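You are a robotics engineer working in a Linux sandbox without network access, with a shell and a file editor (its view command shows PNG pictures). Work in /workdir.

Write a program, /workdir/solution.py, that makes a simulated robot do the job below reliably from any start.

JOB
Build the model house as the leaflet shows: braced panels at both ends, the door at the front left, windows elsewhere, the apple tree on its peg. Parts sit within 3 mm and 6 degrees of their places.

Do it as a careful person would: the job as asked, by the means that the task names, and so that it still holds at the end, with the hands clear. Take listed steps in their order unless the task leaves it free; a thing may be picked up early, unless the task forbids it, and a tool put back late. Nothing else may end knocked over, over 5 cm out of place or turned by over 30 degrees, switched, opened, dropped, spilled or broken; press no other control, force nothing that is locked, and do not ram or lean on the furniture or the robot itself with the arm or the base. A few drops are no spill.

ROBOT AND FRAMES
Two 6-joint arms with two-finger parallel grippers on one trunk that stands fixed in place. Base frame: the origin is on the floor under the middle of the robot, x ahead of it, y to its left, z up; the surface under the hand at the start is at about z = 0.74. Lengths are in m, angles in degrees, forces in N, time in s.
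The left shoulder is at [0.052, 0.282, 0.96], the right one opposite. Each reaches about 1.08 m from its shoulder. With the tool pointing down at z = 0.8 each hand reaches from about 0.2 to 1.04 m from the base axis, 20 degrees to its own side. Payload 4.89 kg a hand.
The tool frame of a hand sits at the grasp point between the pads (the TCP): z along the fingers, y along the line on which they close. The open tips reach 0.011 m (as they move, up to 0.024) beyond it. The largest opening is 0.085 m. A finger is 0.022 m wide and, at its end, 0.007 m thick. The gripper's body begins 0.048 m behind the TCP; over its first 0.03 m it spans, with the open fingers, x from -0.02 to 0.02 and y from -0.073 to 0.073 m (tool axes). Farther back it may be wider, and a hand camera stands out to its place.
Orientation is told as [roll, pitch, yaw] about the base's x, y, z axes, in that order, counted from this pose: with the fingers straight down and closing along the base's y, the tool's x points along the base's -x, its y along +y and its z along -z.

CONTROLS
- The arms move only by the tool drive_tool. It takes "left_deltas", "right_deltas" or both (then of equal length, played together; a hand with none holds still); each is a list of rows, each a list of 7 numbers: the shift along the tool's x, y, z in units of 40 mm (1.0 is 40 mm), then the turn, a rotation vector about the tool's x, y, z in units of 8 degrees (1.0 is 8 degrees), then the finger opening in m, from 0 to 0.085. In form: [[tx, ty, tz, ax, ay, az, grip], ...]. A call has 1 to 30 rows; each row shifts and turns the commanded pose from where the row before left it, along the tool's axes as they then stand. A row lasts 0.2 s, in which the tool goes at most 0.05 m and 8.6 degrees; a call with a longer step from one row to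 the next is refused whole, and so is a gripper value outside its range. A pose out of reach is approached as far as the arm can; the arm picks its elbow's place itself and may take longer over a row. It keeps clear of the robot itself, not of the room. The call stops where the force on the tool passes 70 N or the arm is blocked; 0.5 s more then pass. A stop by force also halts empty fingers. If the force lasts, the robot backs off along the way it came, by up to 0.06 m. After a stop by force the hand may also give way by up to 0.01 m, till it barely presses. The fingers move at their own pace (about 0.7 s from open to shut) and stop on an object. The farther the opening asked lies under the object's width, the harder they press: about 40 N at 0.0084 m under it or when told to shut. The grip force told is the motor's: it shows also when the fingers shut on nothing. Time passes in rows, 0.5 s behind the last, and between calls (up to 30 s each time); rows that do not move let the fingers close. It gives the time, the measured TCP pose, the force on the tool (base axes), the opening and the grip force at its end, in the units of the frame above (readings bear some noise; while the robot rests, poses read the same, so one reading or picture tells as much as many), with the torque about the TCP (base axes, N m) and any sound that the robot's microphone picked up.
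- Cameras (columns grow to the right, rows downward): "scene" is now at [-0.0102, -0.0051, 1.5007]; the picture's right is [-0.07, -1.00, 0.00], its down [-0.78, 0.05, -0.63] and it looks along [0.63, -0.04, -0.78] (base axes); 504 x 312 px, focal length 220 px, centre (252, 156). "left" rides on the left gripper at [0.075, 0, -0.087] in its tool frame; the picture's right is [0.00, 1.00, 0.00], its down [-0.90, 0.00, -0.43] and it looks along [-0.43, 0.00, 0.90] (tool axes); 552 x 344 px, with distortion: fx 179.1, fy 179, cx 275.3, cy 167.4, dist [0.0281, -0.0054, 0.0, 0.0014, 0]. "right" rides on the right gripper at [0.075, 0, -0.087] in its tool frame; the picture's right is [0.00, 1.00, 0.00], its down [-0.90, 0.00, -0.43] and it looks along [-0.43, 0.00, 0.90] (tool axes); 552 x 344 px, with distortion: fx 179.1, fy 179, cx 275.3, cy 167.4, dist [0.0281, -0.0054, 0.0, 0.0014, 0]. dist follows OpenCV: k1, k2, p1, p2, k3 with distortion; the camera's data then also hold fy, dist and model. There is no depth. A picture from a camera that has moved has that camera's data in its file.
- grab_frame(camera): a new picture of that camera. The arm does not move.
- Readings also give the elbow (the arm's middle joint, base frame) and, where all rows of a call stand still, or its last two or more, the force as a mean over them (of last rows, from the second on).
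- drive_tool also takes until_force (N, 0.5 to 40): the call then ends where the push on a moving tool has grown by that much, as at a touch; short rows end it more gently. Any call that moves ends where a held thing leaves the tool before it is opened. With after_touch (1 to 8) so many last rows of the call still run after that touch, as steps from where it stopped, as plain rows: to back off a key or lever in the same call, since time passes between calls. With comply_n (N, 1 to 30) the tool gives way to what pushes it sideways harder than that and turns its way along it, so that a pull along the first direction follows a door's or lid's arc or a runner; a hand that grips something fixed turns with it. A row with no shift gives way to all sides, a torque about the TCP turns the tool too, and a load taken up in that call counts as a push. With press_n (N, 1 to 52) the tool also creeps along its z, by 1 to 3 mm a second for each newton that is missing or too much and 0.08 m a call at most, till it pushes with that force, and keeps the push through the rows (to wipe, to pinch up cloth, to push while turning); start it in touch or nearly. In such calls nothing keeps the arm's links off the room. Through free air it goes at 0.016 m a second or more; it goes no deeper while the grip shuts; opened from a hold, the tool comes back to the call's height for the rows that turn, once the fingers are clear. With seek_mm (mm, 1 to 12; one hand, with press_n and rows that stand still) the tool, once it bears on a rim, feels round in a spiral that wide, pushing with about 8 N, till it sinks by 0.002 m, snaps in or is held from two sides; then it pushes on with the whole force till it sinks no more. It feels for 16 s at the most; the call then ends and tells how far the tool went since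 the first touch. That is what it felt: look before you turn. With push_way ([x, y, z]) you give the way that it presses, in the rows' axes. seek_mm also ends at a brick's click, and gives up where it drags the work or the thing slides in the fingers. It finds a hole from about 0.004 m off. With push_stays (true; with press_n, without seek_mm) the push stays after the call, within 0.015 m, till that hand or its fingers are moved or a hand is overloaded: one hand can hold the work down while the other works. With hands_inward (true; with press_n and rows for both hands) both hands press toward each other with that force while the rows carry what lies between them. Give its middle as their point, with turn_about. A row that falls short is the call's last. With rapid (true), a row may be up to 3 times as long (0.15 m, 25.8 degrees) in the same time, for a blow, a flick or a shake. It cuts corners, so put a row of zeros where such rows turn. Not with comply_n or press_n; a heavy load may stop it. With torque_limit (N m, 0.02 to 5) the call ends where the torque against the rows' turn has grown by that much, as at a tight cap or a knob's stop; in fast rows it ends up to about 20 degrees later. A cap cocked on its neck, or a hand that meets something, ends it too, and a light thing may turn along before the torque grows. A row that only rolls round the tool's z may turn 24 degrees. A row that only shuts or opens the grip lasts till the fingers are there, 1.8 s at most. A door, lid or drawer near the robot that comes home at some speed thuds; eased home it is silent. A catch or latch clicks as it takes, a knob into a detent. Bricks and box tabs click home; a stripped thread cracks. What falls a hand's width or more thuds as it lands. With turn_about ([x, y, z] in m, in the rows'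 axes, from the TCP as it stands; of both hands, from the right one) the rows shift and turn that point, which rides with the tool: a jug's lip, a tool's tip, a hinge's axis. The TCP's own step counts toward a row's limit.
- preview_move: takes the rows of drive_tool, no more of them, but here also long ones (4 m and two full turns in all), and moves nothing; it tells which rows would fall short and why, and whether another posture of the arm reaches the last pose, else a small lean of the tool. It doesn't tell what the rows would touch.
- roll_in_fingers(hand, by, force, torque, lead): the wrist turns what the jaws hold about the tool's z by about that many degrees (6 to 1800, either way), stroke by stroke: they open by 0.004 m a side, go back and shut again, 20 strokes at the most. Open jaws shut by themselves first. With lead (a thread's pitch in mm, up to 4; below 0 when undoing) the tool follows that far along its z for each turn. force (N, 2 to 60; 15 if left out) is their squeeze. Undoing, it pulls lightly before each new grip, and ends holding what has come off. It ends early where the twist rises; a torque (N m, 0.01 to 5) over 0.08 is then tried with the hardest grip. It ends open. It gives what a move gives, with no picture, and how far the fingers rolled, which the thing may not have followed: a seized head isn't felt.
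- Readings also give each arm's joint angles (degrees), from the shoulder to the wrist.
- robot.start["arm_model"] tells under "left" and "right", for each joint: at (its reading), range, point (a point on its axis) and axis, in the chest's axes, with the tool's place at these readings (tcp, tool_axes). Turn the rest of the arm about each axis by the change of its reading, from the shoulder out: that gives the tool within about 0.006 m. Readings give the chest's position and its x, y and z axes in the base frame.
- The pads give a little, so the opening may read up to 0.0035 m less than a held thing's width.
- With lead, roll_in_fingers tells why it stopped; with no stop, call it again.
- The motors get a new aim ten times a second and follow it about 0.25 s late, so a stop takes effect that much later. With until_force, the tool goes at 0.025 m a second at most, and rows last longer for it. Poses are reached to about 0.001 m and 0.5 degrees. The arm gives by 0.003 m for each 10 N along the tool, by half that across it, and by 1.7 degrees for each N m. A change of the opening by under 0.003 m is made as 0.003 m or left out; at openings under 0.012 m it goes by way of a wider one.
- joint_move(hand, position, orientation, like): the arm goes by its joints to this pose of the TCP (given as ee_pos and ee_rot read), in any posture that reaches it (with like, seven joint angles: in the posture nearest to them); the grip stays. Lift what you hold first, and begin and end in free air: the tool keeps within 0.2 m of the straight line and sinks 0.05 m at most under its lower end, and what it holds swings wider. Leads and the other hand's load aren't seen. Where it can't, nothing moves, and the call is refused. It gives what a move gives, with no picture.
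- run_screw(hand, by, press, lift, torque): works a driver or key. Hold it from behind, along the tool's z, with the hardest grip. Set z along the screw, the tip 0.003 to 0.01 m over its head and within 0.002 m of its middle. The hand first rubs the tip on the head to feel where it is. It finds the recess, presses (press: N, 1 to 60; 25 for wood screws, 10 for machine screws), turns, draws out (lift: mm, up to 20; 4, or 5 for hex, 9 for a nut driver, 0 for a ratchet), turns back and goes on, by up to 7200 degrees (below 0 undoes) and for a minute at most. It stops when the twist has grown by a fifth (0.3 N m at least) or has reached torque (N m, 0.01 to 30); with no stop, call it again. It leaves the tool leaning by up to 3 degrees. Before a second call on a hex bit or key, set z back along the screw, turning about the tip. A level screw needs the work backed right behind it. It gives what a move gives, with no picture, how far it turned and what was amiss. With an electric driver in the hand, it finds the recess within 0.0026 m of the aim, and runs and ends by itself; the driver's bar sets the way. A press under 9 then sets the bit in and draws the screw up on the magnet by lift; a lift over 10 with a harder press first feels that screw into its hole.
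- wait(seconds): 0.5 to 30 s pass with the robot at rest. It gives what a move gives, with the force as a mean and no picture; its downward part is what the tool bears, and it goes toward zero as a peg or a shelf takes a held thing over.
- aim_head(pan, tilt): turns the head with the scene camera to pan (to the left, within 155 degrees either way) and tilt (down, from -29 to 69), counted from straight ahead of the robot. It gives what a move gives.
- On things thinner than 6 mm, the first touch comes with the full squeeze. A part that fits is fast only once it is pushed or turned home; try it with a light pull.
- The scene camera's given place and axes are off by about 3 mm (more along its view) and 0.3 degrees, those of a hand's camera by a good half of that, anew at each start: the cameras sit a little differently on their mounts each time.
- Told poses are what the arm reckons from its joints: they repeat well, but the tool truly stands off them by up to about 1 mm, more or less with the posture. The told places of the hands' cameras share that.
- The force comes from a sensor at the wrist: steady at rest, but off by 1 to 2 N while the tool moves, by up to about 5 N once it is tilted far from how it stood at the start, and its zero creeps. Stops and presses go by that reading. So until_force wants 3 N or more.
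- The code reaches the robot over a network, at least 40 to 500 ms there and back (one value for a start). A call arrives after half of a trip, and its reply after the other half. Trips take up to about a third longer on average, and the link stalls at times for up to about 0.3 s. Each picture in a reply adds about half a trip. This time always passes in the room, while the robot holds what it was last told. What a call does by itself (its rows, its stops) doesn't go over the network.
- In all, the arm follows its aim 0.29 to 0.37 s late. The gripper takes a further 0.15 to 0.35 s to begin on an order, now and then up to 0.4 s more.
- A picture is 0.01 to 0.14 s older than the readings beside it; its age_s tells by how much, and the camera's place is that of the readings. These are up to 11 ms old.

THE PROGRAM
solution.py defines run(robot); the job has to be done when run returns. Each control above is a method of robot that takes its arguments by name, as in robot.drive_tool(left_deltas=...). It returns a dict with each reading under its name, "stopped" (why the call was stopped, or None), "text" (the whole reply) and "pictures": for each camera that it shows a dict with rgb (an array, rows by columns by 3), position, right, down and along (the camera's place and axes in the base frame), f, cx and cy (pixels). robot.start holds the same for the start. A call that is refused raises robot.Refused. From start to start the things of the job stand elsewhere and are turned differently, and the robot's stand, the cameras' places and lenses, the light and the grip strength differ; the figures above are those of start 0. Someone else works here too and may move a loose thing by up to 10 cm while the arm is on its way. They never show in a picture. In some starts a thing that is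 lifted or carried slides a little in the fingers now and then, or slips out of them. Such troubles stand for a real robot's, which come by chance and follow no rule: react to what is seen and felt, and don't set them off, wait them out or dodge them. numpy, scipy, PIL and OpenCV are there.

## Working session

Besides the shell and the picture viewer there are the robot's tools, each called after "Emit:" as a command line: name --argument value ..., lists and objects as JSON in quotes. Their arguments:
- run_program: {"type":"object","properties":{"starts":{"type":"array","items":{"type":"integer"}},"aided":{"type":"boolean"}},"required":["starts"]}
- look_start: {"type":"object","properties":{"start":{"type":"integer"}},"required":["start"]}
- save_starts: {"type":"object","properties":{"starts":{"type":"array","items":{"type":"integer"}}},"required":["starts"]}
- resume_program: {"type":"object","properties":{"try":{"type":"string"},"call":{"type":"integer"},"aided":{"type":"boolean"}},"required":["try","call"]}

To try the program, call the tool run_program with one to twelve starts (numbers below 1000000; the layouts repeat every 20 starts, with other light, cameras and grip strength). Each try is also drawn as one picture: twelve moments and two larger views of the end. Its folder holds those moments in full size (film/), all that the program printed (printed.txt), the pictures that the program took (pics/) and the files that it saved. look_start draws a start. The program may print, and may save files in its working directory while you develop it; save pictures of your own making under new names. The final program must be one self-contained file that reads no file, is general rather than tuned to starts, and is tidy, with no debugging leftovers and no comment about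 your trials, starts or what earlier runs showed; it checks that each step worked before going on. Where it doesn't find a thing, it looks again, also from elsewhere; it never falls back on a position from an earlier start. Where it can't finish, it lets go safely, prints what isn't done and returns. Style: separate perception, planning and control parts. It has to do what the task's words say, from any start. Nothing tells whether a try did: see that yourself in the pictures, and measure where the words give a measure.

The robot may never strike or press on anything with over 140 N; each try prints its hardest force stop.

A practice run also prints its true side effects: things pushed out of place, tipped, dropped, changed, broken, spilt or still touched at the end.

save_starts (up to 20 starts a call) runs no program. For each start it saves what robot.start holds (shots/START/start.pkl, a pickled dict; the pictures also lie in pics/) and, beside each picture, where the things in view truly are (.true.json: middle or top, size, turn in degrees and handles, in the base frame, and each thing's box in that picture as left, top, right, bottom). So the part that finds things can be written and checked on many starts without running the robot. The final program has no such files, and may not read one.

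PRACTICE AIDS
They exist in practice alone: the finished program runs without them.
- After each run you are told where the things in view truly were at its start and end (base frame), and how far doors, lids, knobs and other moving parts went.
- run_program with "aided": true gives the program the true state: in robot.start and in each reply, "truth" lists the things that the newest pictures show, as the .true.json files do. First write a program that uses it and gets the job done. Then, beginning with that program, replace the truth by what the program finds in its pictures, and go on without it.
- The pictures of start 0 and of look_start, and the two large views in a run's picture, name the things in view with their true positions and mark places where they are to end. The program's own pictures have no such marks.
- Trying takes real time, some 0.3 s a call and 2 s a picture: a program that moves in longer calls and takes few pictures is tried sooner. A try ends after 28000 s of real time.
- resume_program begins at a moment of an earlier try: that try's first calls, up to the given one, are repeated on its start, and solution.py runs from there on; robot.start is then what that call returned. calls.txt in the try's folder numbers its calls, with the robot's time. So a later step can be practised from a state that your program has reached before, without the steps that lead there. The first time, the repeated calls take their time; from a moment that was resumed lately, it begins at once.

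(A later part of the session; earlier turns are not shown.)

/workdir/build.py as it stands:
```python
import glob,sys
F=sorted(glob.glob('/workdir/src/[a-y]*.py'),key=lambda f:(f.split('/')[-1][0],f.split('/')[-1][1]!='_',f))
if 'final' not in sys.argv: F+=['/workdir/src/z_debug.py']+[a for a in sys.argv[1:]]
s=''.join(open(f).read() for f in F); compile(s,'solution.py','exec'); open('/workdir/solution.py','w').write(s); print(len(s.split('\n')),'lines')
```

Emit:
resume_program --try "026_start3019" --call 524

```text
start 3019: the program ran to its end; ended at 1285 s after 7 calls; force stops 0; side effects: none; picture: runs/032_start3019/film.png
truly, at the start (base frame, m): slate base middle [0.514, -0.034, 0.755], turned 161.0 degrees; grooved post middle [0.845, -0.03, 0.783], turned 21.0 degrees; grooved post middle [0.518, -0.221, 0.783], turned 6.0 degrees; grooved post middle [0.441, -0.247, 0.783], turned -149.0 degrees; grooved post middle [0.786, -0.453, 0.783], turned 130.0 degrees; grooved post middle [0.825, -0.178, 0.783], turned 69.0 degrees; grooved post middle [0.435, -0.351, 0.783], turned 111.0 degrees; braced panel middle [0.765, -0.35, 0.779], turned -90.0 degrees; braced panel middle [0.815, -0.26, 0.779], turned -90.0 degrees; window panel middle [0.815, -0.35, 0.779], turned -90.0 degrees; window panel middle [0.715, -0.35, 0.779], turned -90.0 degrees; window panel middle [0.765, -0.26, 0.779], turned -90.0 degrees; door panel middle [0.715, -0.26, 0.779], turned -90.0 degrees; loft floor middle [0.515, 0.236, 0.752], turned 29.0 degrees; gable middle [0.656, -0.426, 0.771], turned -81.0 degrees; gable middle [0.752, -0.535, 0.771], turned -65.0 degrees
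truly, at the end (base frame, m): slate base middle [0.514, -0.034, 0.755], turned 161.0 degrees; grooved post middle [0.615, -0.028, 0.801], turned -19.0 degrees; grooved post middle [0.591, -0.1, 0.801], turned -19.0 degrees; grooved post middle [0.519, -0.076, 0.801], turned -109.0 degrees; grooved post middle [0.471, 0.021, 0.801], turned 162.0 degrees; grooved post middle [0.447, -0.051, 0.801], turned 162.0 degrees; braced panel middle [0.458, -0.015, 0.803], turned -109.0 degrees; window panel middle [0.506, 0.009, 0.803], turned -18.0 degrees; window panel middle [0.483, -0.063, 0.803], turned -19.0 degrees; window panel middle [0.555, -0.087, 0.803], turned -18.0 degrees; door panel middle [0.579, -0.016, 0.803], turned -19.0 degrees; loft floor middle [0.531, -0.039, 0.849], turned -18.0 degrees; thatched roof middle [0.53, -0.039, 0.889], turned 162.0 degrees; chimney middle [0.699, 0.045, 0.752], turned -18.0 degrees; chimney middle [0.604, -0.063, 0.948], turned -18.0 degrees; iris strip middle [0.53, -0.039, 0.94], turned 162.0 degrees
Mishap: the left hand did not get where it was sent at [0.7  0.04 0.8 ]
[0.6957, 0.0402, 0.8302] 0.0248 ([-0.5, -1.7, -0.1], [0.23, -0.09, 0.01])
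touch True [0.6962, 0.0371, 0.7969] 0.0248 ([0.6, -1.1, 0.2], [0.15, 0.06, 0.01])
```

```bash
cd /workdir; python build.py; df -h /workdir | tail -1
```

```text
2390 lines
/dev/vda        252G  4.7G   77G   6% /
```

Emit:
run_program --starts '[3019,4000,4002,4004,4006,4009,4013,4015,4016,4017]'

```text
start 3019: the program ran to its end; ended at 1445 s after 661 calls; force stops 0; side effects: none; picture: runs/033_start3019/film.png
truly, at the start (base frame, m): slate base middle [0.514, -0.034, 0.755], turned 161.0 degrees; grooved post middle [0.845, -0.03, 0.783], turned 21.0 degrees; grooved post middle [0.518, -0.221, 0.783], turned 6.0 degrees; grooved post middle [0.441, -0.247, 0.783], turned -149.0 degrees; grooved post middle [0.786, -0.453, 0.783], turned 130.0 degrees; grooved post middle [0.825, -0.178, 0.783], turned 69.0 degrees; grooved post middle [0.435, -0.351, 0.783], turned 111.0 degrees; braced panel middle [0.765, -0.35, 0.779], turned -90.0 degrees; braced panel middle [0.815, -0.26, 0.779], turned -90.0 degrees; window panel middle [0.815, -0.35, 0.779], turned -90.0 degrees; window panel middle [0.715, -0.35, 0.779], turned -90.0 degrees; window panel middle [0.765, -0.26, 0.779], turned -90.0 degrees; door panel middle [0.715, -0.26, 0.779], turned -90.0 degrees; loft floor middle [0.515, 0.236, 0.752], turned 29.0 degrees; gable middle [0.656, -0.426, 0.771], turned -81.0 degrees; gable middle [0.752, -0.535, 0.771], turned -65.0 degrees
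truly, at the end (base frame, m): slate base middle [0.514, -0.034, 0.755], turned 161.0 degrees; grooved post middle [0.446, -0.051, 0.801], turned -18.0 degrees; grooved post middle [0.59, -0.1, 0.801], turned -19.0 degrees; grooved post middle [0.518, -0.075, 0.801], turned -109.0 degrees; grooved post middle [0.471, 0.021, 0.801], turned 161.0 degrees; braced panel middle [0.459, -0.014, 0.803], turned -109.0 degrees; window panel middle [0.483, -0.063, 0.803], turned -19.0 degrees; window panel middle [0.554, -0.088, 0.803], turned -19.0 degrees; loft floor middle [0.531, -0.038, 0.849], turned -19.0 degrees; gable middle [0.459, -0.015, 0.874], turned -19.0 degrees; thatched roof middle [0.531, -0.039, 0.889], turned 162.0 degrees; chimney middle [0.605, -0.064, 0.948], turned -19.0 degrees; chimney middle [0.457, -0.014, 0.948], turned -19.0 degrees; iris strip middle [0.531, -0.039, 0.94], turned 162.0 degrees; apple tree middle [0.426, 0.051, 0.794], turned 27.0 degrees
1 mishaps; ['The house is built.'] seated 20 real 1699

start 4000: the program ran to its end; ended at 1105 s after 534 calls; force stops 0; side effects: none; picture: runs/033_start4000/film.png
truly, at the start (base frame, m): slate base middle [0.615, -0.002, 0.755], turned -90.0 degrees; grooved post middle [0.438, -0.284, 0.783], turned -142.0 degrees; grooved post middle [0.509, -0.14, 0.783], turned -90.0 degrees; grooved post middle [0.622, -0.459, 0.783], turned 83.0 degrees; grooved post middle [0.423, -0.181, 0.783], turned 45.0 degrees; grooved post middle [0.534, -0.187, 0.783], turned 46.0 degrees; grooved post middle [0.507, -0.472, 0.783], turned -151.0 degrees; braced panel middle [0.701, -0.296, 0.779], turned -98.0 degrees; braced panel middle [0.763, -0.214, 0.779],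 turned -98.0 degrees; window panel middle [0.75, -0.303, 0.779], turned -98.0 degrees; window panel middle [0.651, -0.289, 0.779], turned -98.0 degrees; window panel middle [0.714, -0.207, 0.779], turned -98.0 degrees; door panel middle [0.664, -0.2, 0.779], turned -98.0 degrees; loft floor middle [0.557, 0.272, 0.752], turned -86.0 degrees; gable middle [0.572, -0.388, 0.771], turned -104.0 degrees; gable middle [0.723, -0.423, 0.771], turned -106.0 degrees
truly, at the end (base frame, m): slate base middle [0.615, -0.002, 0.755], turned -90.0 degrees; grooved post middle [0.577, 0.092, 0.801], turned -90.0 degrees; grooved post middle [0.577, 0.016, 0.801], turned 90.0 degrees; grooved post middle [0.653, -0.061, 0.801], turned 90.0 degrees; grooved post middle [0.577, -0.061, 0.801], turned -90.0 degrees; braced panel middle [0.614, -0.062, 0.803], turned 0.0 degrees; window panel middle [0.576, -0.024, 0.803], turned -90.0 degrees; door panel middle [0.577, 0.054, 0.803], turned -90.0 degrees; loft floor middle [0.615, 0.014, 0.849], turned -90.0 degrees; gable middle [0.615, -0.061, 0.874], turned -90.0 degrees; thatched roof middle [0.615, 0.014, 0.889], turned 90.0 degrees; chimney middle [0.616, 0.092, 0.948], turned 0.0 degrees; chimney middle [0.615, -0.064, 0.948], turned 90.0 degrees; iris strip middle [0.616, 0.014, 0.94], turned -90.0 degrees; apple tree middle [0.564, -0.113, 0.794], turned 58.0 degrees
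0 mishaps; ['The house is built.'] seated 20 real 1271

start 4002: the program ran to its end; ended at 1157 s after 596 calls; force stops 0; side effects: none; picture: runs/033_start4002/film.png
truly, at the start (base frame, m): slate base middle [0.407, 0.046, 0.755], turned 168.0 degrees; grooved post middle [0.484, -0.269, 0.783], turned -17.0 degrees; grooved post middle [0.508, -0.227, 0.783], turned -7.0 degrees; grooved post middle [0.64, -0.023, 0.783], turned 53.0 degrees; grooved post middle [0.437, -0.157, 0.783], turned -171.0 degrees; grooved post middle [0.748, -0.385, 0.783], turned 42.0 degrees; grooved post middle [0.656, -0.484, 0.783], turned -65.0 degrees; braced panel middle [0.679, -0.297, 0.779], turned -92.0 degrees; braced panel middle [0.732, -0.209, 0.779], turned -92.0 degrees; window panel middle [0.729, -0.299, 0.779], turned -92.0 degrees; window panel middle [0.629, -0.296, 0.779], turned -92.0 degrees; window panel middle [0.682, -0.207, 0.779], turned -92.0 degrees; door panel middle [0.632, -0.206, 0.779], turned -92.0 degrees; loft floor middle [0.425, 0.324, 0.752], turned -138.0 degrees; gable middle [0.499, -0.319, 0.771], turned -72.0 degrees; gable middle [0.554, -0.427, 0.771], turned -54.0 degrees
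truly, at the end (base frame, m): slate base middle [0.407, 0.046, 0.755], turned 168.0 degrees; grooved post middle [0.343, 0.021, 0.801], turned -12.0 degrees; grooved post middle [0.417, 0.006, 0.801], turned 79.0 degrees; grooved post middle [0.491, -0.01, 0.801], turned 169.0 degrees; grooved post middle [0.358, 0.096, 0.801], turned -12.0 degrees; braced panel middle [0.35, 0.059, 0.803], turned -101.0 degrees; window panel middle [0.38, 0.013, 0.803], turned -12.0 degrees; window panel middle [0.454, -0.002, 0.803], turned -12.0 degrees; loft floor middle [0.425, 0.043, 0.849], turned 168.0 degrees; thatched roof middle [0.425, 0.043, 0.889], turned 168.0 degrees; chimney middle [0.501, 0.027, 0.948], turned -102.0 degrees; chimney middle [0.349, 0.059, 0.948], turned 168.0 degrees; iris strip middle [0.425, 0.043, 0.94], turned -12.0 degrees; apple tree middle [0.31, 0.12, 0.794], turned 47.0 degrees
0 mishaps; ['The house is built.'] seated 20 real 1405

start 4004: the program ran to its end; ended at 1332 s after 563 calls; force stops 0; side effects: none; picture: runs/033_start4004/film.png
truly, at the start (base frame, m): slate base middle [0.589, -0.008, 0.755], turned -84.0 degrees; grooved post middle [0.436, -0.417, 0.783], turned 19.0 degrees; grooved post middle [0.459, -0.361, 0.783], turned 162.0 degrees; grooved post middle [0.643, -0.417, 0.783], turned -123.0 degrees; grooved post middle [0.785, -0.284, 0.783], turned 147.0 degrees; grooved post middle [0.441, -0.115, 0.783], turned -139.0 degrees; grooved post middle [0.451, -0.468, 0.783], turned 22.0 degrees; braced panel middle [0.669, -0.314, 0.779], turned -90.0 degrees; braced panel middle [0.719, -0.224, 0.779], turned -90.0 degrees; window panel middle [0.719, -0.314, 0.779], turned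 -90.0 degrees; window panel middle [0.619, -0.313, 0.779], turned -90.0 degrees; window panel middle [0.669, -0.224, 0.779], turned -90.0 degrees; door panel middle [0.619, -0.223, 0.779], turned -90.0 degrees; loft floor middle [0.525, 0.258, 0.752], turned -14.0 degrees; gable middle [0.487, -0.285, 0.771], turned -64.0 degrees; gable middle [0.644, -0.491, 0.771], turned -75.0 degrees
truly, at the end (base frame, m): slate base middle [0.589, -0.008, 0.755], turned -84.0 degrees; grooved post middle [0.549, 0.005, 0.801], turned 96.0 degrees; grooved post middle [0.633, -0.063, 0.801], turned -174.0 degrees; grooved post middle [0.541, 0.081, 0.801], turned -84.0 degrees; grooved post middle [0.557, -0.07, 0.801], turned 96.0 degrees; braced panel middle [0.595, -0.066, 0.803], turned 6.0 degrees; window panel middle [0.554, -0.032, 0.803], turned -84.0 degrees; door panel middle [0.545, 0.044, 0.803], turned -84.0 degrees; loft floor middle [0.588, 0.008, 0.849], turned -84.0 degrees; gable middle [0.596, -0.067, 0.874], turned -84.0 degrees; thatched roof middle [0.588, 0.009, 0.889], turned -84.0 degrees; chimney middle [0.597, -0.068, 0.948], turned -173.0 degrees; chimney middle [0.579, 0.086, 0.948], turned 97.0 degrees; iris strip middle [0.588, 0.009, 0.94], turned -84.0 degrees; apple tree middle [0.548, -0.123, 0.794], turned -149.0 degrees
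1 mishaps; ['The house is built.'] seated 20 real 1502

start 4006: the program ran to its end; ended at 1480 s after 649 calls; force stops 0; side effects: none; picture: runs/033_start4006/film.png
truly, at the start (base frame, m): slate base middle [0.615, -0.102, 0.755], turned -90.0 degrees; grooved post middle [0.737, -0.148, 0.783], turned 118.0 degrees; grooved post middle [0.555, -0.302, 0.783], turned -34.0 degrees; grooved post middle [0.374, -0.339, 0.783], turned -145.0 degrees; grooved post middle [0.469, -0.139, 0.783], turned 22.0 degrees; grooved post middle [0.636, -0.328, 0.783], turned -150.0 degrees; grooved post middle [0.522, -0.404, 0.783], turned 53.0 degrees; braced panel middle [0.738, -0.421, 0.779], turned -89.0 degrees; braced panel middle [0.786, -0.33, 0.779], turned -89.0 degrees; window panel middle [0.788, -0.42, 0.779], turned -89.0 degrees; window panel middle [0.688, -0.422, 0.779], turned -89.0 degrees; window panel middle [0.736, -0.331, 0.779], turned -89.0 degrees; door panel middle [0.686, -0.332, 0.779], turned -89.0 degrees; loft floor middle [0.403, 0.106, 0.752], turned -131.0 degrees; gable middle [0.505, -0.471, 0.771], turned -114.0 degrees; gable middle [0.654, -0.586, 0.771], turned -71.0 degrees
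truly, at the end (base frame, m): slate base middle [0.615, -0.102, 0.755], turned -90.0 degrees; grooved post middle [0.653, -0.161, 0.801], turned 0.0 degrees; grooved post middle [0.577, -0.161, 0.801], turned -89.0 degrees; grooved post middle [0.577, -0.009, 0.801], turned -90.0 degrees; grooved post middle [0.577, -0.085, 0.801], turned 89.0 degrees; braced panel middle [0.615, -0.16, 0.803], turned -1.0 degrees; window panel middle [0.576, -0.122, 0.803], turned -90.0 degrees; door panel middle [0.577, -0.047, 0.803], turned -91.0 degrees; loft floor middle [0.616, -0.084, 0.849], turned -90.0 degrees; gable middle [0.615, -0.16, 0.874], turned -90.0 degrees; thatched roof middle [0.615, -0.084, 0.889], turned -91.0 degrees; chimney middle [0.616, -0.007, 0.948], turned -1.0 degrees; chimney middle [0.615, -0.163, 0.948], turned 179.0 degrees; iris strip middle [0.616, -0.084, 0.94], turned -91.0 degrees; apple tree middle [0.564, -0.212, 0.794], turned 23.0 degrees
1 mishaps; ['The house is built.'] seated 20 real 1752

start 4009: the program ran to its end; ended at 1141 s after 552 calls; force stops 0; side effects: none; picture: runs/033_start4009/film.png
truly, at the start (base frame, m): slate base middle [0.565, -0.152, 0.755], turned -90.0 degrees; grooved post middle [0.352, -0.221, 0.783], turned 71.0 degrees; grooved post middle [0.429, -0.204, 0.783], turned -1.0 degrees; grooved post middle [0.413, -0.253, 0.783], turned 167.0 degrees; grooved post middle [0.51, -0.633, 0.783], turned -109.0 degrees; grooved post middle [0.451, -0.355, 0.783], turned -6.0 degrees; grooved post middle [0.304, -0.511, 0.783], turned 55.0 degrees; braced panel middle [0.632, -0.45, 0.779], turned -94.0 degrees; braced panel middle [0.688, -0.364, 0.779], turned -94.0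 degrees; window panel middle [0.682, -0.454, 0.779], turned -94.0 degrees; window panel middle [0.582, -0.447, 0.779], turned -94.0 degrees; window panel middle [0.638, -0.36, 0.779], turned -94.0 degrees; door panel middle [0.588, -0.357, 0.779], turned -94.0 degrees; loft floor middle [0.429, 0.111, 0.752], turned -99.0 degrees; gable middle [0.489, -0.518, 0.771], turned -96.0 degrees; gable middle [0.769, -0.527, 0.771], turned -121.0 degrees
truly, at the end (base frame, m): slate base middle [0.565, -0.152, 0.755], turned -90.0 degrees; grooved post middle [0.603, -0.211, 0.801], turned 90.0 degrees; grooved post middle [0.527, -0.211, 0.801], turned -90.0 degrees; grooved post middle [0.527, -0.059, 0.801], turned 0.0 degrees; grooved post middle [0.527, -0.135, 0.801], turned 90.0 degrees; braced panel middle [0.565, -0.211, 0.803], turned 0.0 degrees; window panel middle [0.528, -0.173, 0.803], turned -90.0 degrees; door panel middle [0.527, -0.097, 0.803], turned -90.0 degrees; loft floor middle [0.566, -0.136, 0.849], turned -90.0 degrees; gable middle [0.565, -0.211, 0.874], turned -90.0 degrees; thatched roof middle [0.565, -0.135, 0.889], turned 90.0 degrees; chimney middle [0.565, -0.213, 0.948], turned -90.0 degrees; chimney middle [0.565, -0.057, 0.948], turned 180.0 degrees; iris strip middle [0.565, -0.135, 0.94], turned -90.0 degrees; apple tree middle [0.512, -0.263, 0.794], turned -135.0 degrees
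0 mishaps; ['The house is built.'] seated 20 real 1310

start 4013: the program ran to its end; ended at 1245 s after 619 calls; force stops 0; side effects: none; picture: runs/033_start4013/film.png
truly, at the start (base frame, m): slate base middle [0.456, -0.064, 0.755], turned 173.0 degrees; grooved post middle [0.459, -0.239, 0.783], turned 28.0 degrees; grooved post middle [0.871, -0.358, 0.783], turned 108.0 degrees; grooved post middle [0.793, -0.393, 0.783], turned -126.0 degrees; grooved post middle [0.551, -0.234, 0.783], turned -167.0 degrees; grooved post middle [0.512, -0.529, 0.783], turned -32.0 degrees; grooved post middle [0.508, -0.264, 0.783], turned -84.0 degrees; braced panel middle [0.671, -0.368, 0.779], turned -96.0 degrees; braced panel middle [0.729, -0.284, 0.779], turned -96.0 degrees; window panel middle [0.72, -0.373, 0.779], turned -96.0 degrees; window panel middle [0.621, -0.363, 0.779], turned -96.0 degrees; window panel middle [0.679, -0.279, 0.779], turned -96.0 degrees; door panel middle [0.63, -0.274, 0.779], turned -96.0 degrees; loft floor middle [0.429, 0.158, 0.752], turned -102.0 degrees; gable middle [0.434, -0.417, 0.771], turned -99.0 degrees; gable middle [0.601, -0.477, 0.771], turned -94.0 degrees
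truly, at the end (base frame, m): slate base middle [0.456, -0.064, 0.755], turned 173.0 degrees; grooved post middle [0.545, -0.114, 0.801], turned 83.0 degrees; grooved post middle [0.403, -0.019, 0.801], turned 173.0 degrees; grooved post middle [0.469, -0.104, 0.801], turned 173.0 degrees; grooved post middle [0.393, -0.094, 0.801], turned -98.0 degrees; braced panel middle [0.399, -0.056, 0.803], turned -97.0 degrees; window panel middle [0.431, -0.099, 0.803], turned -8.0 degrees; window panel middle [0.507, -0.109, 0.803], turned -7.0 degrees; loft floor middle [0.475, -0.066, 0.849], turned 173.0 degrees; thatched roof middle [0.474, -0.066, 0.889], turned 172.0 degrees; chimney middle [0.397, -0.055, 0.948], turned 83.0 degrees; chimney middle [0.552, -0.076, 0.948], turned 82.0 degrees; iris strip middle [0.475, -0.066, 0.94], turned 172.0 degrees; apple tree middle [0.353, 0.001, 0.794], turned 175.0 degrees
1 mishaps; ['The house is built.'] seated 20 real 1452

start 4015: the program ran to its end; ended at 1488 s after 774 calls; force stops 0; side effects: none; picture: runs/033_start4015/film.png
truly, at the start (base frame, m): slate base middle [0.392, -0.059, 0.755], turned 167.0 degrees; grooved post middle [0.522, -0.212, 0.783], turned -56.0 degrees; grooved post middle [0.493, -0.484, 0.783], turned 93.0 degrees; grooved post middle [0.418, -0.481, 0.783], turned -10.0 degrees; grooved post middle [0.748, -0.508, 0.783], turned -94.0 degrees; grooved post middle [0.76, -0.212, 0.783], turned 75.0 degrees; grooved post middle [0.357, -0.278, 0.783], turned 34.0 degrees; braced panel middle [0.648, -0.396, 0.779], turned -77.0 degrees; braced panel middle [0.676, -0.297, 0.779], turned -77.0 degrees; window panel middle [0.696, -0.385, 0.779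], turned -77.0 degrees; window panel middle [0.599, -0.408, 0.779], turned -77.0 degrees; window panel middle [0.627, -0.309, 0.779], turned -77.0 degrees; door panel middle [0.579, -0.32, 0.779], turned -77.0 degrees; loft floor middle [0.47, 0.187, 0.752], turned 6.0 degrees; gable middle [0.457, -0.412, 0.771], turned -90.0 degrees; gable middle [0.591, -0.496, 0.771], turned -69.0 degrees
truly, at the end (base frame, m): slate base middle [0.392, -0.059, 0.755], turned 167.0 degrees; grooved post middle [0.475, -0.118, 0.801], turned -14.0 degrees; grooved post middle [0.343, -0.009, 0.801], turned -13.0 degrees; grooved post middle [0.327, -0.083, 0.801], turned 77.0 degrees; grooved post middle [0.401, -0.1, 0.801], turned 77.0 degrees; braced panel middle [0.336, -0.046, 0.803], turned -103.0 degrees; window panel middle [0.363, -0.091, 0.803], turned -13.0 degrees; window panel middle [0.438, -0.109, 0.803], turned -13.0 degrees; loft floor middle [0.409, -0.063, 0.849], turned -13.0 degrees; gable middle [0.335, -0.046, 0.874], turned -13.0 degrees; thatched roof middle [0.41, -0.063, 0.889], turned 167.0 degrees; chimney middle [0.486, -0.08, 0.948], turned 78.0 degrees; chimney middle [0.334, -0.046, 0.948], turned 167.0 degrees; iris strip middle [0.41, -0.062, 0.94], turned -13.0 degrees; apple tree middle [0.296, 0.017, 0.794], turned -167.0 degrees
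3 mishaps; ['The house is built.'] seated 20 real 1852

start 4016: the program ran to its end; ended at 1092 s after 543 calls; force stops 0; side effects: none; picture: runs/033_start4016/film.png
truly, at the start (base frame, m): slate base middle [0.555, -0.084, 0.755], turned -4.0 degrees; grooved post middle [0.56, -0.288, 0.783], turned -62.0 degrees; grooved post middle [0.535, -0.44, 0.783], turned -125.0 degrees; grooved post middle [0.511, -0.221, 0.783], turned 166.0 degrees; grooved post middle [0.375, -0.353, 0.783], turned -138.0 degrees; grooved post middle [0.846, -0.368, 0.783], turned -30.0 degrees; grooved post middle [0.724, -0.266, 0.783], turned -56.0 degrees; braced panel middle [0.662, -0.436, 0.779], turned -94.0 degrees; braced panel middle [0.719, -0.35, 0.779], turned -94.0 degrees; window panel middle [0.712, -0.44, 0.779], turned -94.0 degrees; window panel middle [0.612, -0.433, 0.779], turned -94.0 degrees; window panel middle [0.669, -0.347, 0.779], turned -94.0 degrees; door panel middle [0.619, -0.343, 0.779], turned -94.0 degrees; loft floor middle [0.55, 0.134, 0.752], turned 1.0 degrees; gable middle [0.577, -0.574, 0.771], turned -108.0 degrees; gable middle [0.846, -0.576, 0.771], turned -83.0 degrees
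truly, at the end (base frame, m): slate base middle [0.555, -0.084, 0.755], turned -4.0 degrees; grooved post middle [0.534, -0.121, 0.801], turned -94.0 degrees; grooved post middle [0.464, -0.039, 0.801], turned 176.0 degrees; grooved post middle [0.458, -0.115, 0.801], turned -94.0 degrees; grooved post middle [0.611, -0.126, 0.801], turned -4.0 degrees; braced panel middle [0.461, -0.077, 0.803], turned -94.0 degrees; window panel middle [0.573, -0.123, 0.803], turned -4.0 degrees; door panel middle [0.496, -0.118, 0.803], turned -4.0 degrees; loft floor middle [0.537, -0.082, 0.849], turned -5.0 degrees; thatched roof middle [0.537, -0.082, 0.889], turned 175.0 degrees; chimney middle [0.46, -0.075, 0.948], turned 175.0 degrees; chimney middle [0.614, -0.089, 0.948], turned 85.0 degrees; iris strip middle [0.537, -0.082, 0.94], turned -5.0 degrees; apple tree middle [0.661, -0.143, 0.794], turned -54.0 degrees
1 mishaps; ['The house is built.'] seated 20 real 1283

start 4017: the program ran to its end; ended at 1427 s after 648 calls; force stops 0; side effects: none; picture: runs/033_start4017/film.png
truly, at the start (base frame, m): slate base middle [0.571, -0.009, 0.755], turned -92.0 degrees; grooved post middle [0.442, -0.298, 0.783], turned 54.0 degrees; grooved post middle [0.541, -0.494, 0.783], turned 163.0 degrees; grooved post middle [0.331, -0.27, 0.783], turned 97.0 degrees; grooved post middle [0.747, 0.008, 0.783], turned -86.0 degrees; grooved post middle [0.745, -0.156, 0.783], turned 40.0 degrees; grooved post middle [0.502, -0.311, 0.783], turned -156.0 degrees; braced panel middle [0.677, -0.329, 0.779], turned -85.0 degrees; braced panel middle [0.718, -0.235, 0.779], turned -85.0 degrees; window panel middle [0.727, -0.325, 0.779], turned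 -85.0 degrees; window panel middle [0.627, -0.334, 0.779], turned -85.0 degrees; window panel middle [0.669, -0.24, 0.779], turned -85.0 degrees; door panel middle [0.619, -0.245, 0.779], turned -85.0 degrees; loft floor middle [0.342, 0.195, 0.752], turned 2.0 degrees; gable middle [0.544, -0.425, 0.771], turned -69.0 degrees; gable middle [0.754, -0.413, 0.771], turned -85.0 degrees
truly, at the end (base frame, m): slate base middle [0.571, -0.009, 0.755], turned -92.0 degrees; grooved post middle [0.607, -0.069, 0.801], turned 89.0 degrees; grooved post middle [0.533, 0.01, 0.801], turned 179.0 degrees; grooved post middle [0.535, 0.085, 0.801], turned 179.0 degrees; grooved post middle [0.531, -0.066, 0.801], turned -92.0 degrees; braced panel middle [0.569, -0.068, 0.803], turned -2.0 degrees; window panel middle [0.533, -0.028, 0.803], turned -92.0 degrees; door panel middle [0.535, 0.048, 0.803], turned -91.0 degrees; loft floor middle [0.571, 0.008, 0.849], turned -91.0 degrees; gable middle [0.569, -0.068, 0.874], turned -92.0 degrees; thatched roof middle [0.571, 0.008, 0.889], turned -92.0 degrees; chimney middle [0.569, -0.07, 0.948], turned -2.0 degrees; chimney middle [0.574, 0.086, 0.948], turned -2.0 degrees; iris strip middle [0.571, 0.008, 0.94], turned -92.0 degrees; apple tree middle [0.516, -0.118, 0.794], turned -108.0 degrees
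3 mishaps; ['The house is built.'] seated 20 real 1658
```

```bash
cd /workdir; python build.py final; for d in runs/033_*; do echo "== $d"; grep -E "PRINT|FINAL|SLID|CALL" $d/log.txt | grep -v "\['press_n', 'comply_n'\]" | cut -c1-260; done
python chk.py <<'E'
3019: slate base middle [0.514, -0.034, 0.755], turned 161.0 degrees; grooved post middle [0.446, -0.051, 0.801], turned -18.0 degrees; grooved post middle [0.59, -0.1, 0.801], turned -19.0 degrees; grooved post middle [0.518, -0.075, 0.801], turned -109.0 degrees; grooved post middle [0.471, 0.021, 0.801], turned 161.0 degrees; braced panel middle [0.459, -0.014, 0.803], turned -109.0 degrees; window panel middle [0.483, -0.063, 0.803], turned -19.0 degrees; window panel middle [0.554, -0.088, 0.803], turned -19.0 degrees; loft floor middle [0.531, -0.038, 0.849], turned -19.0 degrees; gable middle [0.459, -0.015, 0.874], turned -19.0 degrees; thatched roof middle [0.531, -0.039, 0.889], turned 162.0 degrees; chimney middle [0.605, -0.064, 0.948], turned -19.0 degrees; chimney middle [0.457, -0.014, 0.948], turned -19.0 degrees; iris strip middle [0.531, -0.039, 0.94], turned 162.0 degrees; apple tree middle [0.426, 0.051, 0.794], turned 27.0 degrees
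4000: slate base middle [0.615, -0.002, 0.755], turned -90.0 degrees; grooved post middle [0.577, 0.092, 0.801], turned -90.0 degrees; grooved post middle [0.577, 0.016, 0.801], turned 90.0 degrees; grooved post middle [0.653, -0.061, 0.801], turned 90.0 degrees; grooved post middle [0.577, -0.061, 0.801], turned -90.0 degrees; braced panel middle [0.614, -0.062, 0.803], turned 0.0 degrees; window panel middle [0.576, -0.024, 0.803], turned -90.0 degrees; door panel middle [0.577, 0.054, 0.803], turned -90.0 degrees; loft floor middle [0.615, 0.014, 0.849], turned -90.0 degrees; gable middle [0.615, -0.061, 0.874], turned -90.0 degrees; thatched roof middle [0.615, 0.014, 0.889], turned 90.0 degrees; chimney middle [0.616, 0.092, 0.948], turned 0.0 degrees; chimney middle [0.615, -0.064, 0.948], turned 90.0 degrees; iris strip middle [0.616, 0.014, 0.94], turned -90.0 degrees; apple tree middle [0.564, -0.113, 0.794], turned 58.0 degrees
4002: slate base middle [0.407, 0.046, 0.755], turned 168.0 degrees; grooved post middle [0.343, 0.021, 0.801], turned -12.0 degrees; grooved post middle [0.417, 0.006, 0.801], turned 79.0 degrees; grooved post middle [0.491, -0.01, 0.801], turned 169.0 degrees; grooved post middle [0.358, 0.096, 0.801], turned -12.0 degrees; braced panel middle [0.35, 0.059, 0.803], turned -101.0 degrees; window panel middle [0.38, 0.013, 0.803], turned -12.0 degrees; window panel middle [0.454, -0.002, 0.803], turned -12.0 degrees; loft floor middle [0.425, 0.043, 0.849], turned 168.0 degrees; thatched roof middle [0.425, 0.043, 0.889], turned 168.0 degrees; chimney middle [0.501, 0.027, 0.948], turned -102.0 degrees; chimney middle [0.349, 0.059, 0.948], turned 168.0 degrees; iris strip middle [0.425, 0.043, 0.94], turned -12.0 degrees; apple tree middle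 [0.31, 0.12, 0.794], turned 47.0 degrees
4004: slate base middle [0.589, -0.008, 0.755], turned -84.0 degrees; grooved post middle [0.549, 0.005, 0.801], turned 96.0 degrees; grooved post middle [0.633, -0.063, 0.801], turned -174.0 degrees; grooved post middle [0.541, 0.081, 0.801], turned -84.0 degrees; grooved post middle [0.557, -0.07, 0.801], turned 96.0 degrees; braced panel middle [0.595, -0.066, 0.803], turned 6.0 degrees; window panel middle [0.554, -0.032, 0.803], turned -84.0 degrees; door panel middle [0.545, 0.044, 0.803], turned -84.0 degrees; loft floor middle [0.588, 0.008, 0.849], turned -84.0 degrees; gable middle [0.596, -0.067, 0.874], turned -84.0 degrees; thatched roof middle [0.588, 0.009, 0.889], turned -84.0 degrees; chimney middle [0.597, -0.068, 0.948], turned -173.0 degrees; chimney middle [0.579, 0.086, 0.948], turned 97.0 degrees; iris strip middle [0.588, 0.009, 0.94], turned -84.0 degrees; apple tree middle [0.548, -0.123, 0.794], turned -149.0 degrees
4006: slate base middle [0.615, -0.102, 0.755], turned -90.0 degrees; grooved post middle [0.653, -0.161, 0.801], turned 0.0 degrees; grooved post middle [0.577, -0.161, 0.801], turned -89.0 degrees; grooved post middle [0.577, -0.009, 0.801], turned -90.0 degrees; grooved post middle [0.577, -0.085, 0.801], turned 89.0 degrees; braced panel middle [0.615, -0.16, 0.803], turned -1.0 degrees; window panel middle [0.576, -0.122, 0.803], turned -90.0 degrees; door panel middle [0.577, -0.047, 0.803], turned -91.0 degrees; loft floor middle [0.616, -0.084, 0.849], turned -90.0 degrees; gable middle [0.615, -0.16, 0.874], turned -90.0 degrees; thatched roof middle [0.615, -0.084, 0.889], turned -91.0 degrees; chimney middle [0.616, -0.007, 0.948], turned -1.0 degrees; chimney middle [0.615, -0.163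, 0.948], turned 179.0 degrees; iris strip middle [0.616, -0.084, 0.94], turned -91.0 degrees; apple tree middle [0.564, -0.212, 0.794], turned 23.0 degrees
4009: slate base middle [0.565, -0.152, 0.755], turned -90.0 degrees; grooved post middle [0.603, -0.211, 0.801], turned 90.0 degrees; grooved post middle [0.527, -0.211, 0.801], turned -90.0 degrees; grooved post middle [0.527, -0.059, 0.801], turned 0.0 degrees; grooved post middle [0.527, -0.135, 0.801], turned 90.0 degrees; braced panel middle [0.565, -0.211, 0.803], turned 0.0 degrees; window panel middle [0.528, -0.173, 0.803], turned -90.0 degrees; door panel middle [0.527, -0.097, 0.803], turned -90.0 degrees; loft floor middle [0.566, -0.136, 0.849], turned -90.0 degrees; gable middle [0.565, -0.211, 0.874], turned -90.0 degrees; thatched roof middle [0.565, -0.135, 0.889], turned 90.0 degrees; chimney middle [0.565, -0.213, 0.948], turned -90.0 degrees; chimney middle [0.565, -0.057, 0.948], turned 180.0 degrees; iris strip middle [0.565, -0.135, 0.94], turned -90.0 degrees; apple tree middle [0.512, -0.263, 0.794], turned -135.0 degrees
4013: slate base middle [0.456, -0.064, 0.755], turned 173.0 degrees; grooved post middle [0.545, -0.114, 0.801], turned 83.0 degrees; grooved post middle [0.403, -0.019, 0.801], turned 173.0 degrees; grooved post middle [0.469, -0.104, 0.801], turned 173.0 degrees; grooved post middle [0.393, -0.094, 0.801], turned -98.0 degrees; braced panel middle [0.399, -0.056, 0.803], turned -97.0 degrees; window panel middle [0.431, -0.099, 0.803], turned -8.0 degrees; window panel middle [0.507, -0.109, 0.803], turned -7.0 degrees; loft floor middle [0.475, -0.066, 0.849], turned 173.0 degrees; thatched roof middle [0.474, -0.066, 0.889], turned 172.0 degrees; chimney middle [0.397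, -0.055, 0.948], turned 83.0 degrees; chimney middle [0.552, -0.076, 0.948], turned 82.0 degrees; iris strip middle [0.475, -0.066, 0.94], turned 172.0 degrees; apple tree middle [0.353, 0.001, 0.794], turned 175.0 degrees
4015: slate base middle [0.392, -0.059, 0.755], turned 167.0 degrees; grooved post middle [0.475, -0.118, 0.801], turned -14.0 degrees; grooved post middle [0.343, -0.009, 0.801], turned -13.0 degrees; grooved post middle [0.327, -0.083, 0.801], turned 77.0 degrees; grooved post middle [0.401, -0.1, 0.801], turned 77.0 degrees; braced panel middle [0.336, -0.046, 0.803], turned -103.0 degrees; window panel middle [0.363, -0.091, 0.803], turned -13.0 degrees; window panel middle [0.438, -0.109, 0.803], turned -13.0 degrees; loft floor middle [0.409, -0.063, 0.849], turned -13.0 degrees; gable middle [0.335, -0.046, 0.874], turned -13.0 degrees; thatched roof middle [0.41, -0.063, 0.889], turned 167.0 degrees; chimney middle [0.486, -0.08, 0.948], turned 78.0 degrees; chimney middle [0.334, -0.046, 0.948], turned 167.0 degrees; iris strip middle [0.41, -0.062, 0.94], turned -13.0 degrees; apple tree middle [0.296, 0.017, 0.794], turned -167.0 degrees
4016: slate base middle [0.555, -0.084, 0.755], turned -4.0 degrees; grooved post middle [0.534, -0.121, 0.801], turned -94.0 degrees; grooved post middle [0.464, -0.039, 0.801], turned 176.0 degrees; grooved post middle [0.458, -0.115, 0.801], turned -94.0 degrees; grooved post middle [0.611, -0.126, 0.801], turned -4.0 degrees; braced panel middle [0.461, -0.077, 0.803], turned -94.0 degrees; window panel middle [0.573, -0.123, 0.803], turned -4.0 degrees; door panel middle [0.496, -0.118, 0.803], turned -4.0 degrees; loft floor middle [0.537, -0.082, 0.849], turned -5.0 degrees; thatched roof middle [0.537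, -0.082, 0.889], turned 175.0 degrees; chimney middle [0.46, -0.075, 0.948], turned 175.0 degrees; chimney middle [0.614, -0.089, 0.948], turned 85.0 degrees; iris strip middle [0.537, -0.082, 0.94], turned -5.0 degrees; apple tree middle [0.661, -0.143, 0.794], turned -54.0 degrees
4017: slate base middle [0.571, -0.009, 0.755], turned -92.0 degrees; grooved post middle [0.607, -0.069, 0.801], turned 89.0 degrees; grooved post middle [0.533, 0.01, 0.801], turned 179.0 degrees; grooved post middle [0.535, 0.085, 0.801], turned 179.0 degrees; grooved post middle [0.531, -0.066, 0.801], turned -92.0 degrees; braced panel middle [0.569, -0.068, 0.803], turned -2.0 degrees; window panel middle [0.533, -0.028, 0.803], turned -92.0 degrees; door panel middle [0.535, 0.048, 0.803], turned -91.0 degrees; loft floor middle [0.571, 0.008, 0.849], turned -91.0 degrees; gable middle [0.569, -0.068, 0.874], turned -92.0 degrees; thatched roof middle [0.571, 0.008, 0.889], turned -92.0 degrees; chimney middle [0.569, -0.07, 0.948], turned -2.0 degrees; chimney middle [0.574, 0.086, 0.948], turned -2.0 degrees; iris strip middle [0.571, 0.008, 0.94], turned -92.0 degrees; apple tree middle [0.516, -0.118, 0.794], turned -108.0 degrees
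E
```

```text
2304 lines
== runs/033_start3019
 538.4   SLID p72 [ 0.12  0.15 15.72] [ 0.02 -0.04  0.02] w0.0120 [0.27 0.27] e0.82 
 616.8   SLID p82 [-0.16 -0.03  4.69] [ 0.27 -0.24 -0.08] w0.0120 [0.27 0.28] e0.86 
 744.2    CALL 348 [] stopped in row 4 (left hand): the held thing left the tool; the commanded pose is now the measured one  
 746.5 PRINT Looking again: the loft floor slipped out of the fingers.
 929.8   SLID p118 [0.02 0.22 3.77] [ 0.06 -0.27 -0.  ] w0.0140 [0.33 0.33] e0.95 
1437.0 FINAL po:1.0/0 po:0.1/0 po:0.9/0 po:0.6/0 po:1.0/0 po:0.1/0 br:0.1/0 br:1.0/1 wi:0.8/1 wi:0.9/0 wi:1.0/0 do:0.9/0 lo:1.0/0 ga:1.2/0 ga:2.1/0 ri:0.6/0 ch:0.2/1 ch:0.6/1 ro:0.5/0 ap:0.5/0
1437.0 PRINT The house is built.
== runs/033_start4000
 595.8   SLID p85 [ 2.51  0.16 -0.99] [ 0.    2.41 -0.03] w0.0120 [0.18 0.28] e0.87 
 638.9   SLID p91 [ 4.68 -0.26  0.35] [ 0.15  3.92 -0.07] w0.0120 [0.26 0.28] e0.87 
1096.5 FINAL po:0.7/0 po:0.3/1 po:0.9/1 po:0.8/1 po:0.5/0 po:1.2/0 br:0.9/1 br:1.1/0 wi:1.0/0 wi:0.9/0 wi:1.2/1 do:0.9/0 lo:0.5/0 ga:1.1/0 ga:1.0/1 ro:1.2/0 ri:1.1/1 ch:1.4/1 ch:1.0/0 ap:0.6/0
1096.5 PRINT The house is built.
== runs/033_start4002
1146.0 FINAL po:0.5/0 po:0.3/1 po:0.4/1 po:0.4/0 po:0.5/0 po:0.7/0 br:1.7/0 br:1.1/1 wi:0.3/0 wi:0.5/0 wi:1.1/0 do:0.6/0 lo:0.9/0 ga:0.5/0 ga:0.7/0 ri:0.5/1 ch:0.4/0 ch:0.9/0 ro:0.4/0 ap:0.2/0
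1146.0 PRINT The house is built.
== runs/033_start4004
1032.4 PRINT Looking again: the chimney is not where it should be.
1323.5 FINAL po:0.3/1 po:0.3/0 po:0.6/0 po:0.8/0 po:0.4/0 po:0.5/0 br:0.3/0 br:0.5/0 wi:1.1/0 wi:0.6/0 wi:1.4/0 do:1.1/0 lo:0.4/0 ga:0.4/1 ga:0.5/0 ro:0.3/0 ri:0.9/0 ch:0.4/0 ch:1.0/1 ap:0.7/0
1323.5 PRINT The house is built.
== runs/033_start4006
 652.1   SLID p88 [ 0.25 -0.18  6.15] [-0.01  0.03 -0.06] w0.0120 [0.18 0.27] e0.85 
 838.7    CALL 391 [] stopped in row 12 (left hand): the held thing left the tool; the commanded pose is now the measured one  
 841.1 PRINT Looking again: the loft floor slipped out of the fingers.
1470.7 FINAL po:2.0/1 po:0.4/0 po:0.5/1 po:2.3/1 po:0.7/0 po:0.7/1 br:1.0/0 br:0.9/0 wi:1.2/0 wi:0.5/0 wi:1.2/0 do:1.3/0 lo:0.7/1 ga:1.6/0 ga:2.0/0 ri:0.6/1 ch:0.7/0 ch:1.1/1 ro:0.1/1 ap:0.3/0
1470.7 PRINT The house is built.
== runs/033_start4009
1134.5 FINAL po:0.7/1 po:0.3/1 po:0.5/0 po:0.6/1 po:0.3/0 po:0.3/0 br:0.8/0 br:0.5/0 wi:1.3/0 wi:0.7/0 wi:0.5/0 do:0.4/0 lo:0.9/0 ga:0.6/0 ga:0.4/0 ro:0.4/0 ri:0.1/0 ch:0.6/1 ch:0.6/1 ap:0.9/0
1134.5 PRINT The house is built.
== runs/033_start4013
 348.0   SLID p54 [-0.2   0.23  3.85] [0.18 0.37 0.03] w0.0220 [0.62 0.64] e0.93 
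 690.4   SLID p99 [-0.39 -0.1   7.18] [ 0.   -0.75 -0.02] w0.0140 [0.33 0.33] e0.96 
 722.3    CALL 377 [] stopped in row 14 (right hand): the held thing left the tool; the commanded pose is now the measured one  
 724.4 PRINT Looking again: the gable slipped out of the fingers.
 847.1   SLID p120 [ 0.68 -0.1   5.53] [-0.08 -0.1   0.02] w0.0181 [0.52 0.64] e0.88 
1237.8 FINAL po:1.1/0 po:0.1/0 po:0.4/1 po:1.2/0 po:0.5/0 po:0.3/0 br:0.8/0 br:1.0/0 wi:1.0/0 wi:0.2/0 wi:0.6/1 do:0.6/0 lo:0.7/0 ga:1.4/0 ga:1.0/0 ri:0.8/0 ch:0.5/1 ch:1.1/1 ro:0.2/0 ap:0.3/0
1237.8 PRINT The house is built.
== runs/033_start4015
 185.6   SLID p29 [ 2.59  0.21 13.01] [0.01 3.52 0.04] w0.0220 [0.63 0.66] e0.78 
 292.0 PRINT Looking again: the gable has been moved.
 586.4   SLID p91 [-0.15 -0.25  2.63] [ 0.06 -0.36 -0.07] w0.0120 [0.27 0.28] e0.78 
 621.3   SLID p96 [-0.52 -0.14  5.  ] [-0.04 -0.18 -0.05] w0.0120 [0.19 0.28] e0.88 
 666.0   SLID p102 [-0.15  0.2   2.88] [ 0.03 -0.17  0.04] w0.0120 [0.27 0.28] e0.86 
 787.8   SLID p117 [-0.5  -0.21 20.1 ] [-0.08 -0.43  0.06] w0.0140 [0.32 0.35] e0.73 
 792.3   SLID p118 [-0.09  0.22  5.66] [-0.09 -0.22  0.09] w0.0140 [0.35 0.36] e0.96 
 903.3 PRINT Looking again: the ridge strip has been moved.
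1301.6   SLID p187 [ 1.1  -0.13 -4.15] [-0.01  0.31  0.  ] w0.0408 [0.59 0.86] e0.35 
1327.2 PRINT Looking again: the apple tree does not go into its place.
1480.3 FINAL po:0.2/1 po:0.3/1 po:0.1/0 po:0.3/0 po:0.2/2 po:0.6/0 br:0.8/0 br:1.0/0 wi:0.2/1 wi:1.0/0 wi:0.9/1 do:0.9/0 lo:0.8/0 ga:0.5/0 ga:0.4/1 ro:0.7/0 ri:1.1/0 ch:0.9/0 ch:0.5/1 ap:0.6/0
1480.3 PRINT The house is built.
== runs/033_start4016
 541.2    CALL 284 [] stopped in row 9 (right hand): the held thing left the tool; the commanded pose is now the measured one  
 543.2 PRINT Looking again: the window panel slipped out of the fingers.
 622.1   SLID p92 [0.18 0.03 4.31] [0.04 0.01 0.04] w0.0120 [0.19 0.27] e0.93 
1084.1 FINAL po:0.4/1 po:0.4/0 po:0.8/0 po:0.6/0 po:0.6/1 po:1.1/0 br:0.8/0 br:0.9/0 wi:0.3/0 wi:0.3/1 wi:1.2/0 do:0.4/0 lo:0.9/0 ga:1.4/0 ga:1.2/0 ro:0.4/1 ri:0.6/1 ch:1.8/1 ch:0.5/1 ap:1.1/0
1084.1 PRINT The house is built.
== runs/033_start4017
 289.3    CALL 120 [] stopped in row 12 (right hand): the held thing left the tool; the commanded pose is now the measured one  
 291.6 PRINT Looking again: the post slipped out of the fingers.
 374.1    CALL 154 ['until_force'] stopped in row 4 (right hand): the arm was blocked (forearm on something outside); the commanded pose is now t  
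 376.7 PRINT Looking again: the post is not where it should be.
 379.3    CALL 158 []   ["right hand out of reach, approached as far as the arm can: row 6 (row 6: the arm would meet the robot's body; short by 0.027 m and 4.0 degrees)"]
 385.0 PRINT Looking again: the right hand did not get where it was sent.
 629.9   SLID p84 [-3.47  0.26  1.58] [ 0.05 -0.21  0.07] w0.0220 [0.48 0.54] e0.86 
 752.0   SLID p99 [-0.35  0.42  6.34] [ 0.04 -0.25  0.03] w0.0120 [0.27 0.27] e0.82 
 789.2   SLID p104 [-0.59  0.08 10.86] [-0.1  -0.64 -0.1 ] w0.0120 [0.17 0.27] e0.92 
1418.4 FINAL po:0.4/0 po:0.2/0 po:0.4/0 po:0.6/0 po:0.6/0 po:0.3/0 br:0.2/0 br:0.2/0 wi:1.0/0 wi:0.2/0 wi:1.2/0 do:0.9/1 lo:0.4/0 ga:0.5/0 ga:0.3/0 ri:0.2/0 ch:0.3/1 ch:0.9/1 ro:0.4/0 ap:0.5/0
1418.4 PRINT The house is built.
3019 14 parts; worst 1.7 mm (loft floor), worst turn 1 deg
4000 14 parts; worst 1.8 mm (chimney), worst turn 0 deg
4002 13 parts; worst 1.4 mm (chimney), worst turn 1 deg
4004 14 parts; worst 1.7 mm (chimney), worst turn 1 deg
4006 14 parts; worst 1.1 mm (chimney), worst turn 1 deg
4009 14 parts; worst 1.8 mm (loft floor), worst turn 0 deg
4013 13 parts; worst 1.7 mm (iris strip), worst turn 1 deg
4015 14 parts; worst 1.3 mm (iris strip), worst turn 1 deg
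4016 13 parts; worst 1.7 mm (chimney), worst turn 1 deg
4017 14 parts; worst 1.0 mm (grooved post), worst turn 1 deg
```

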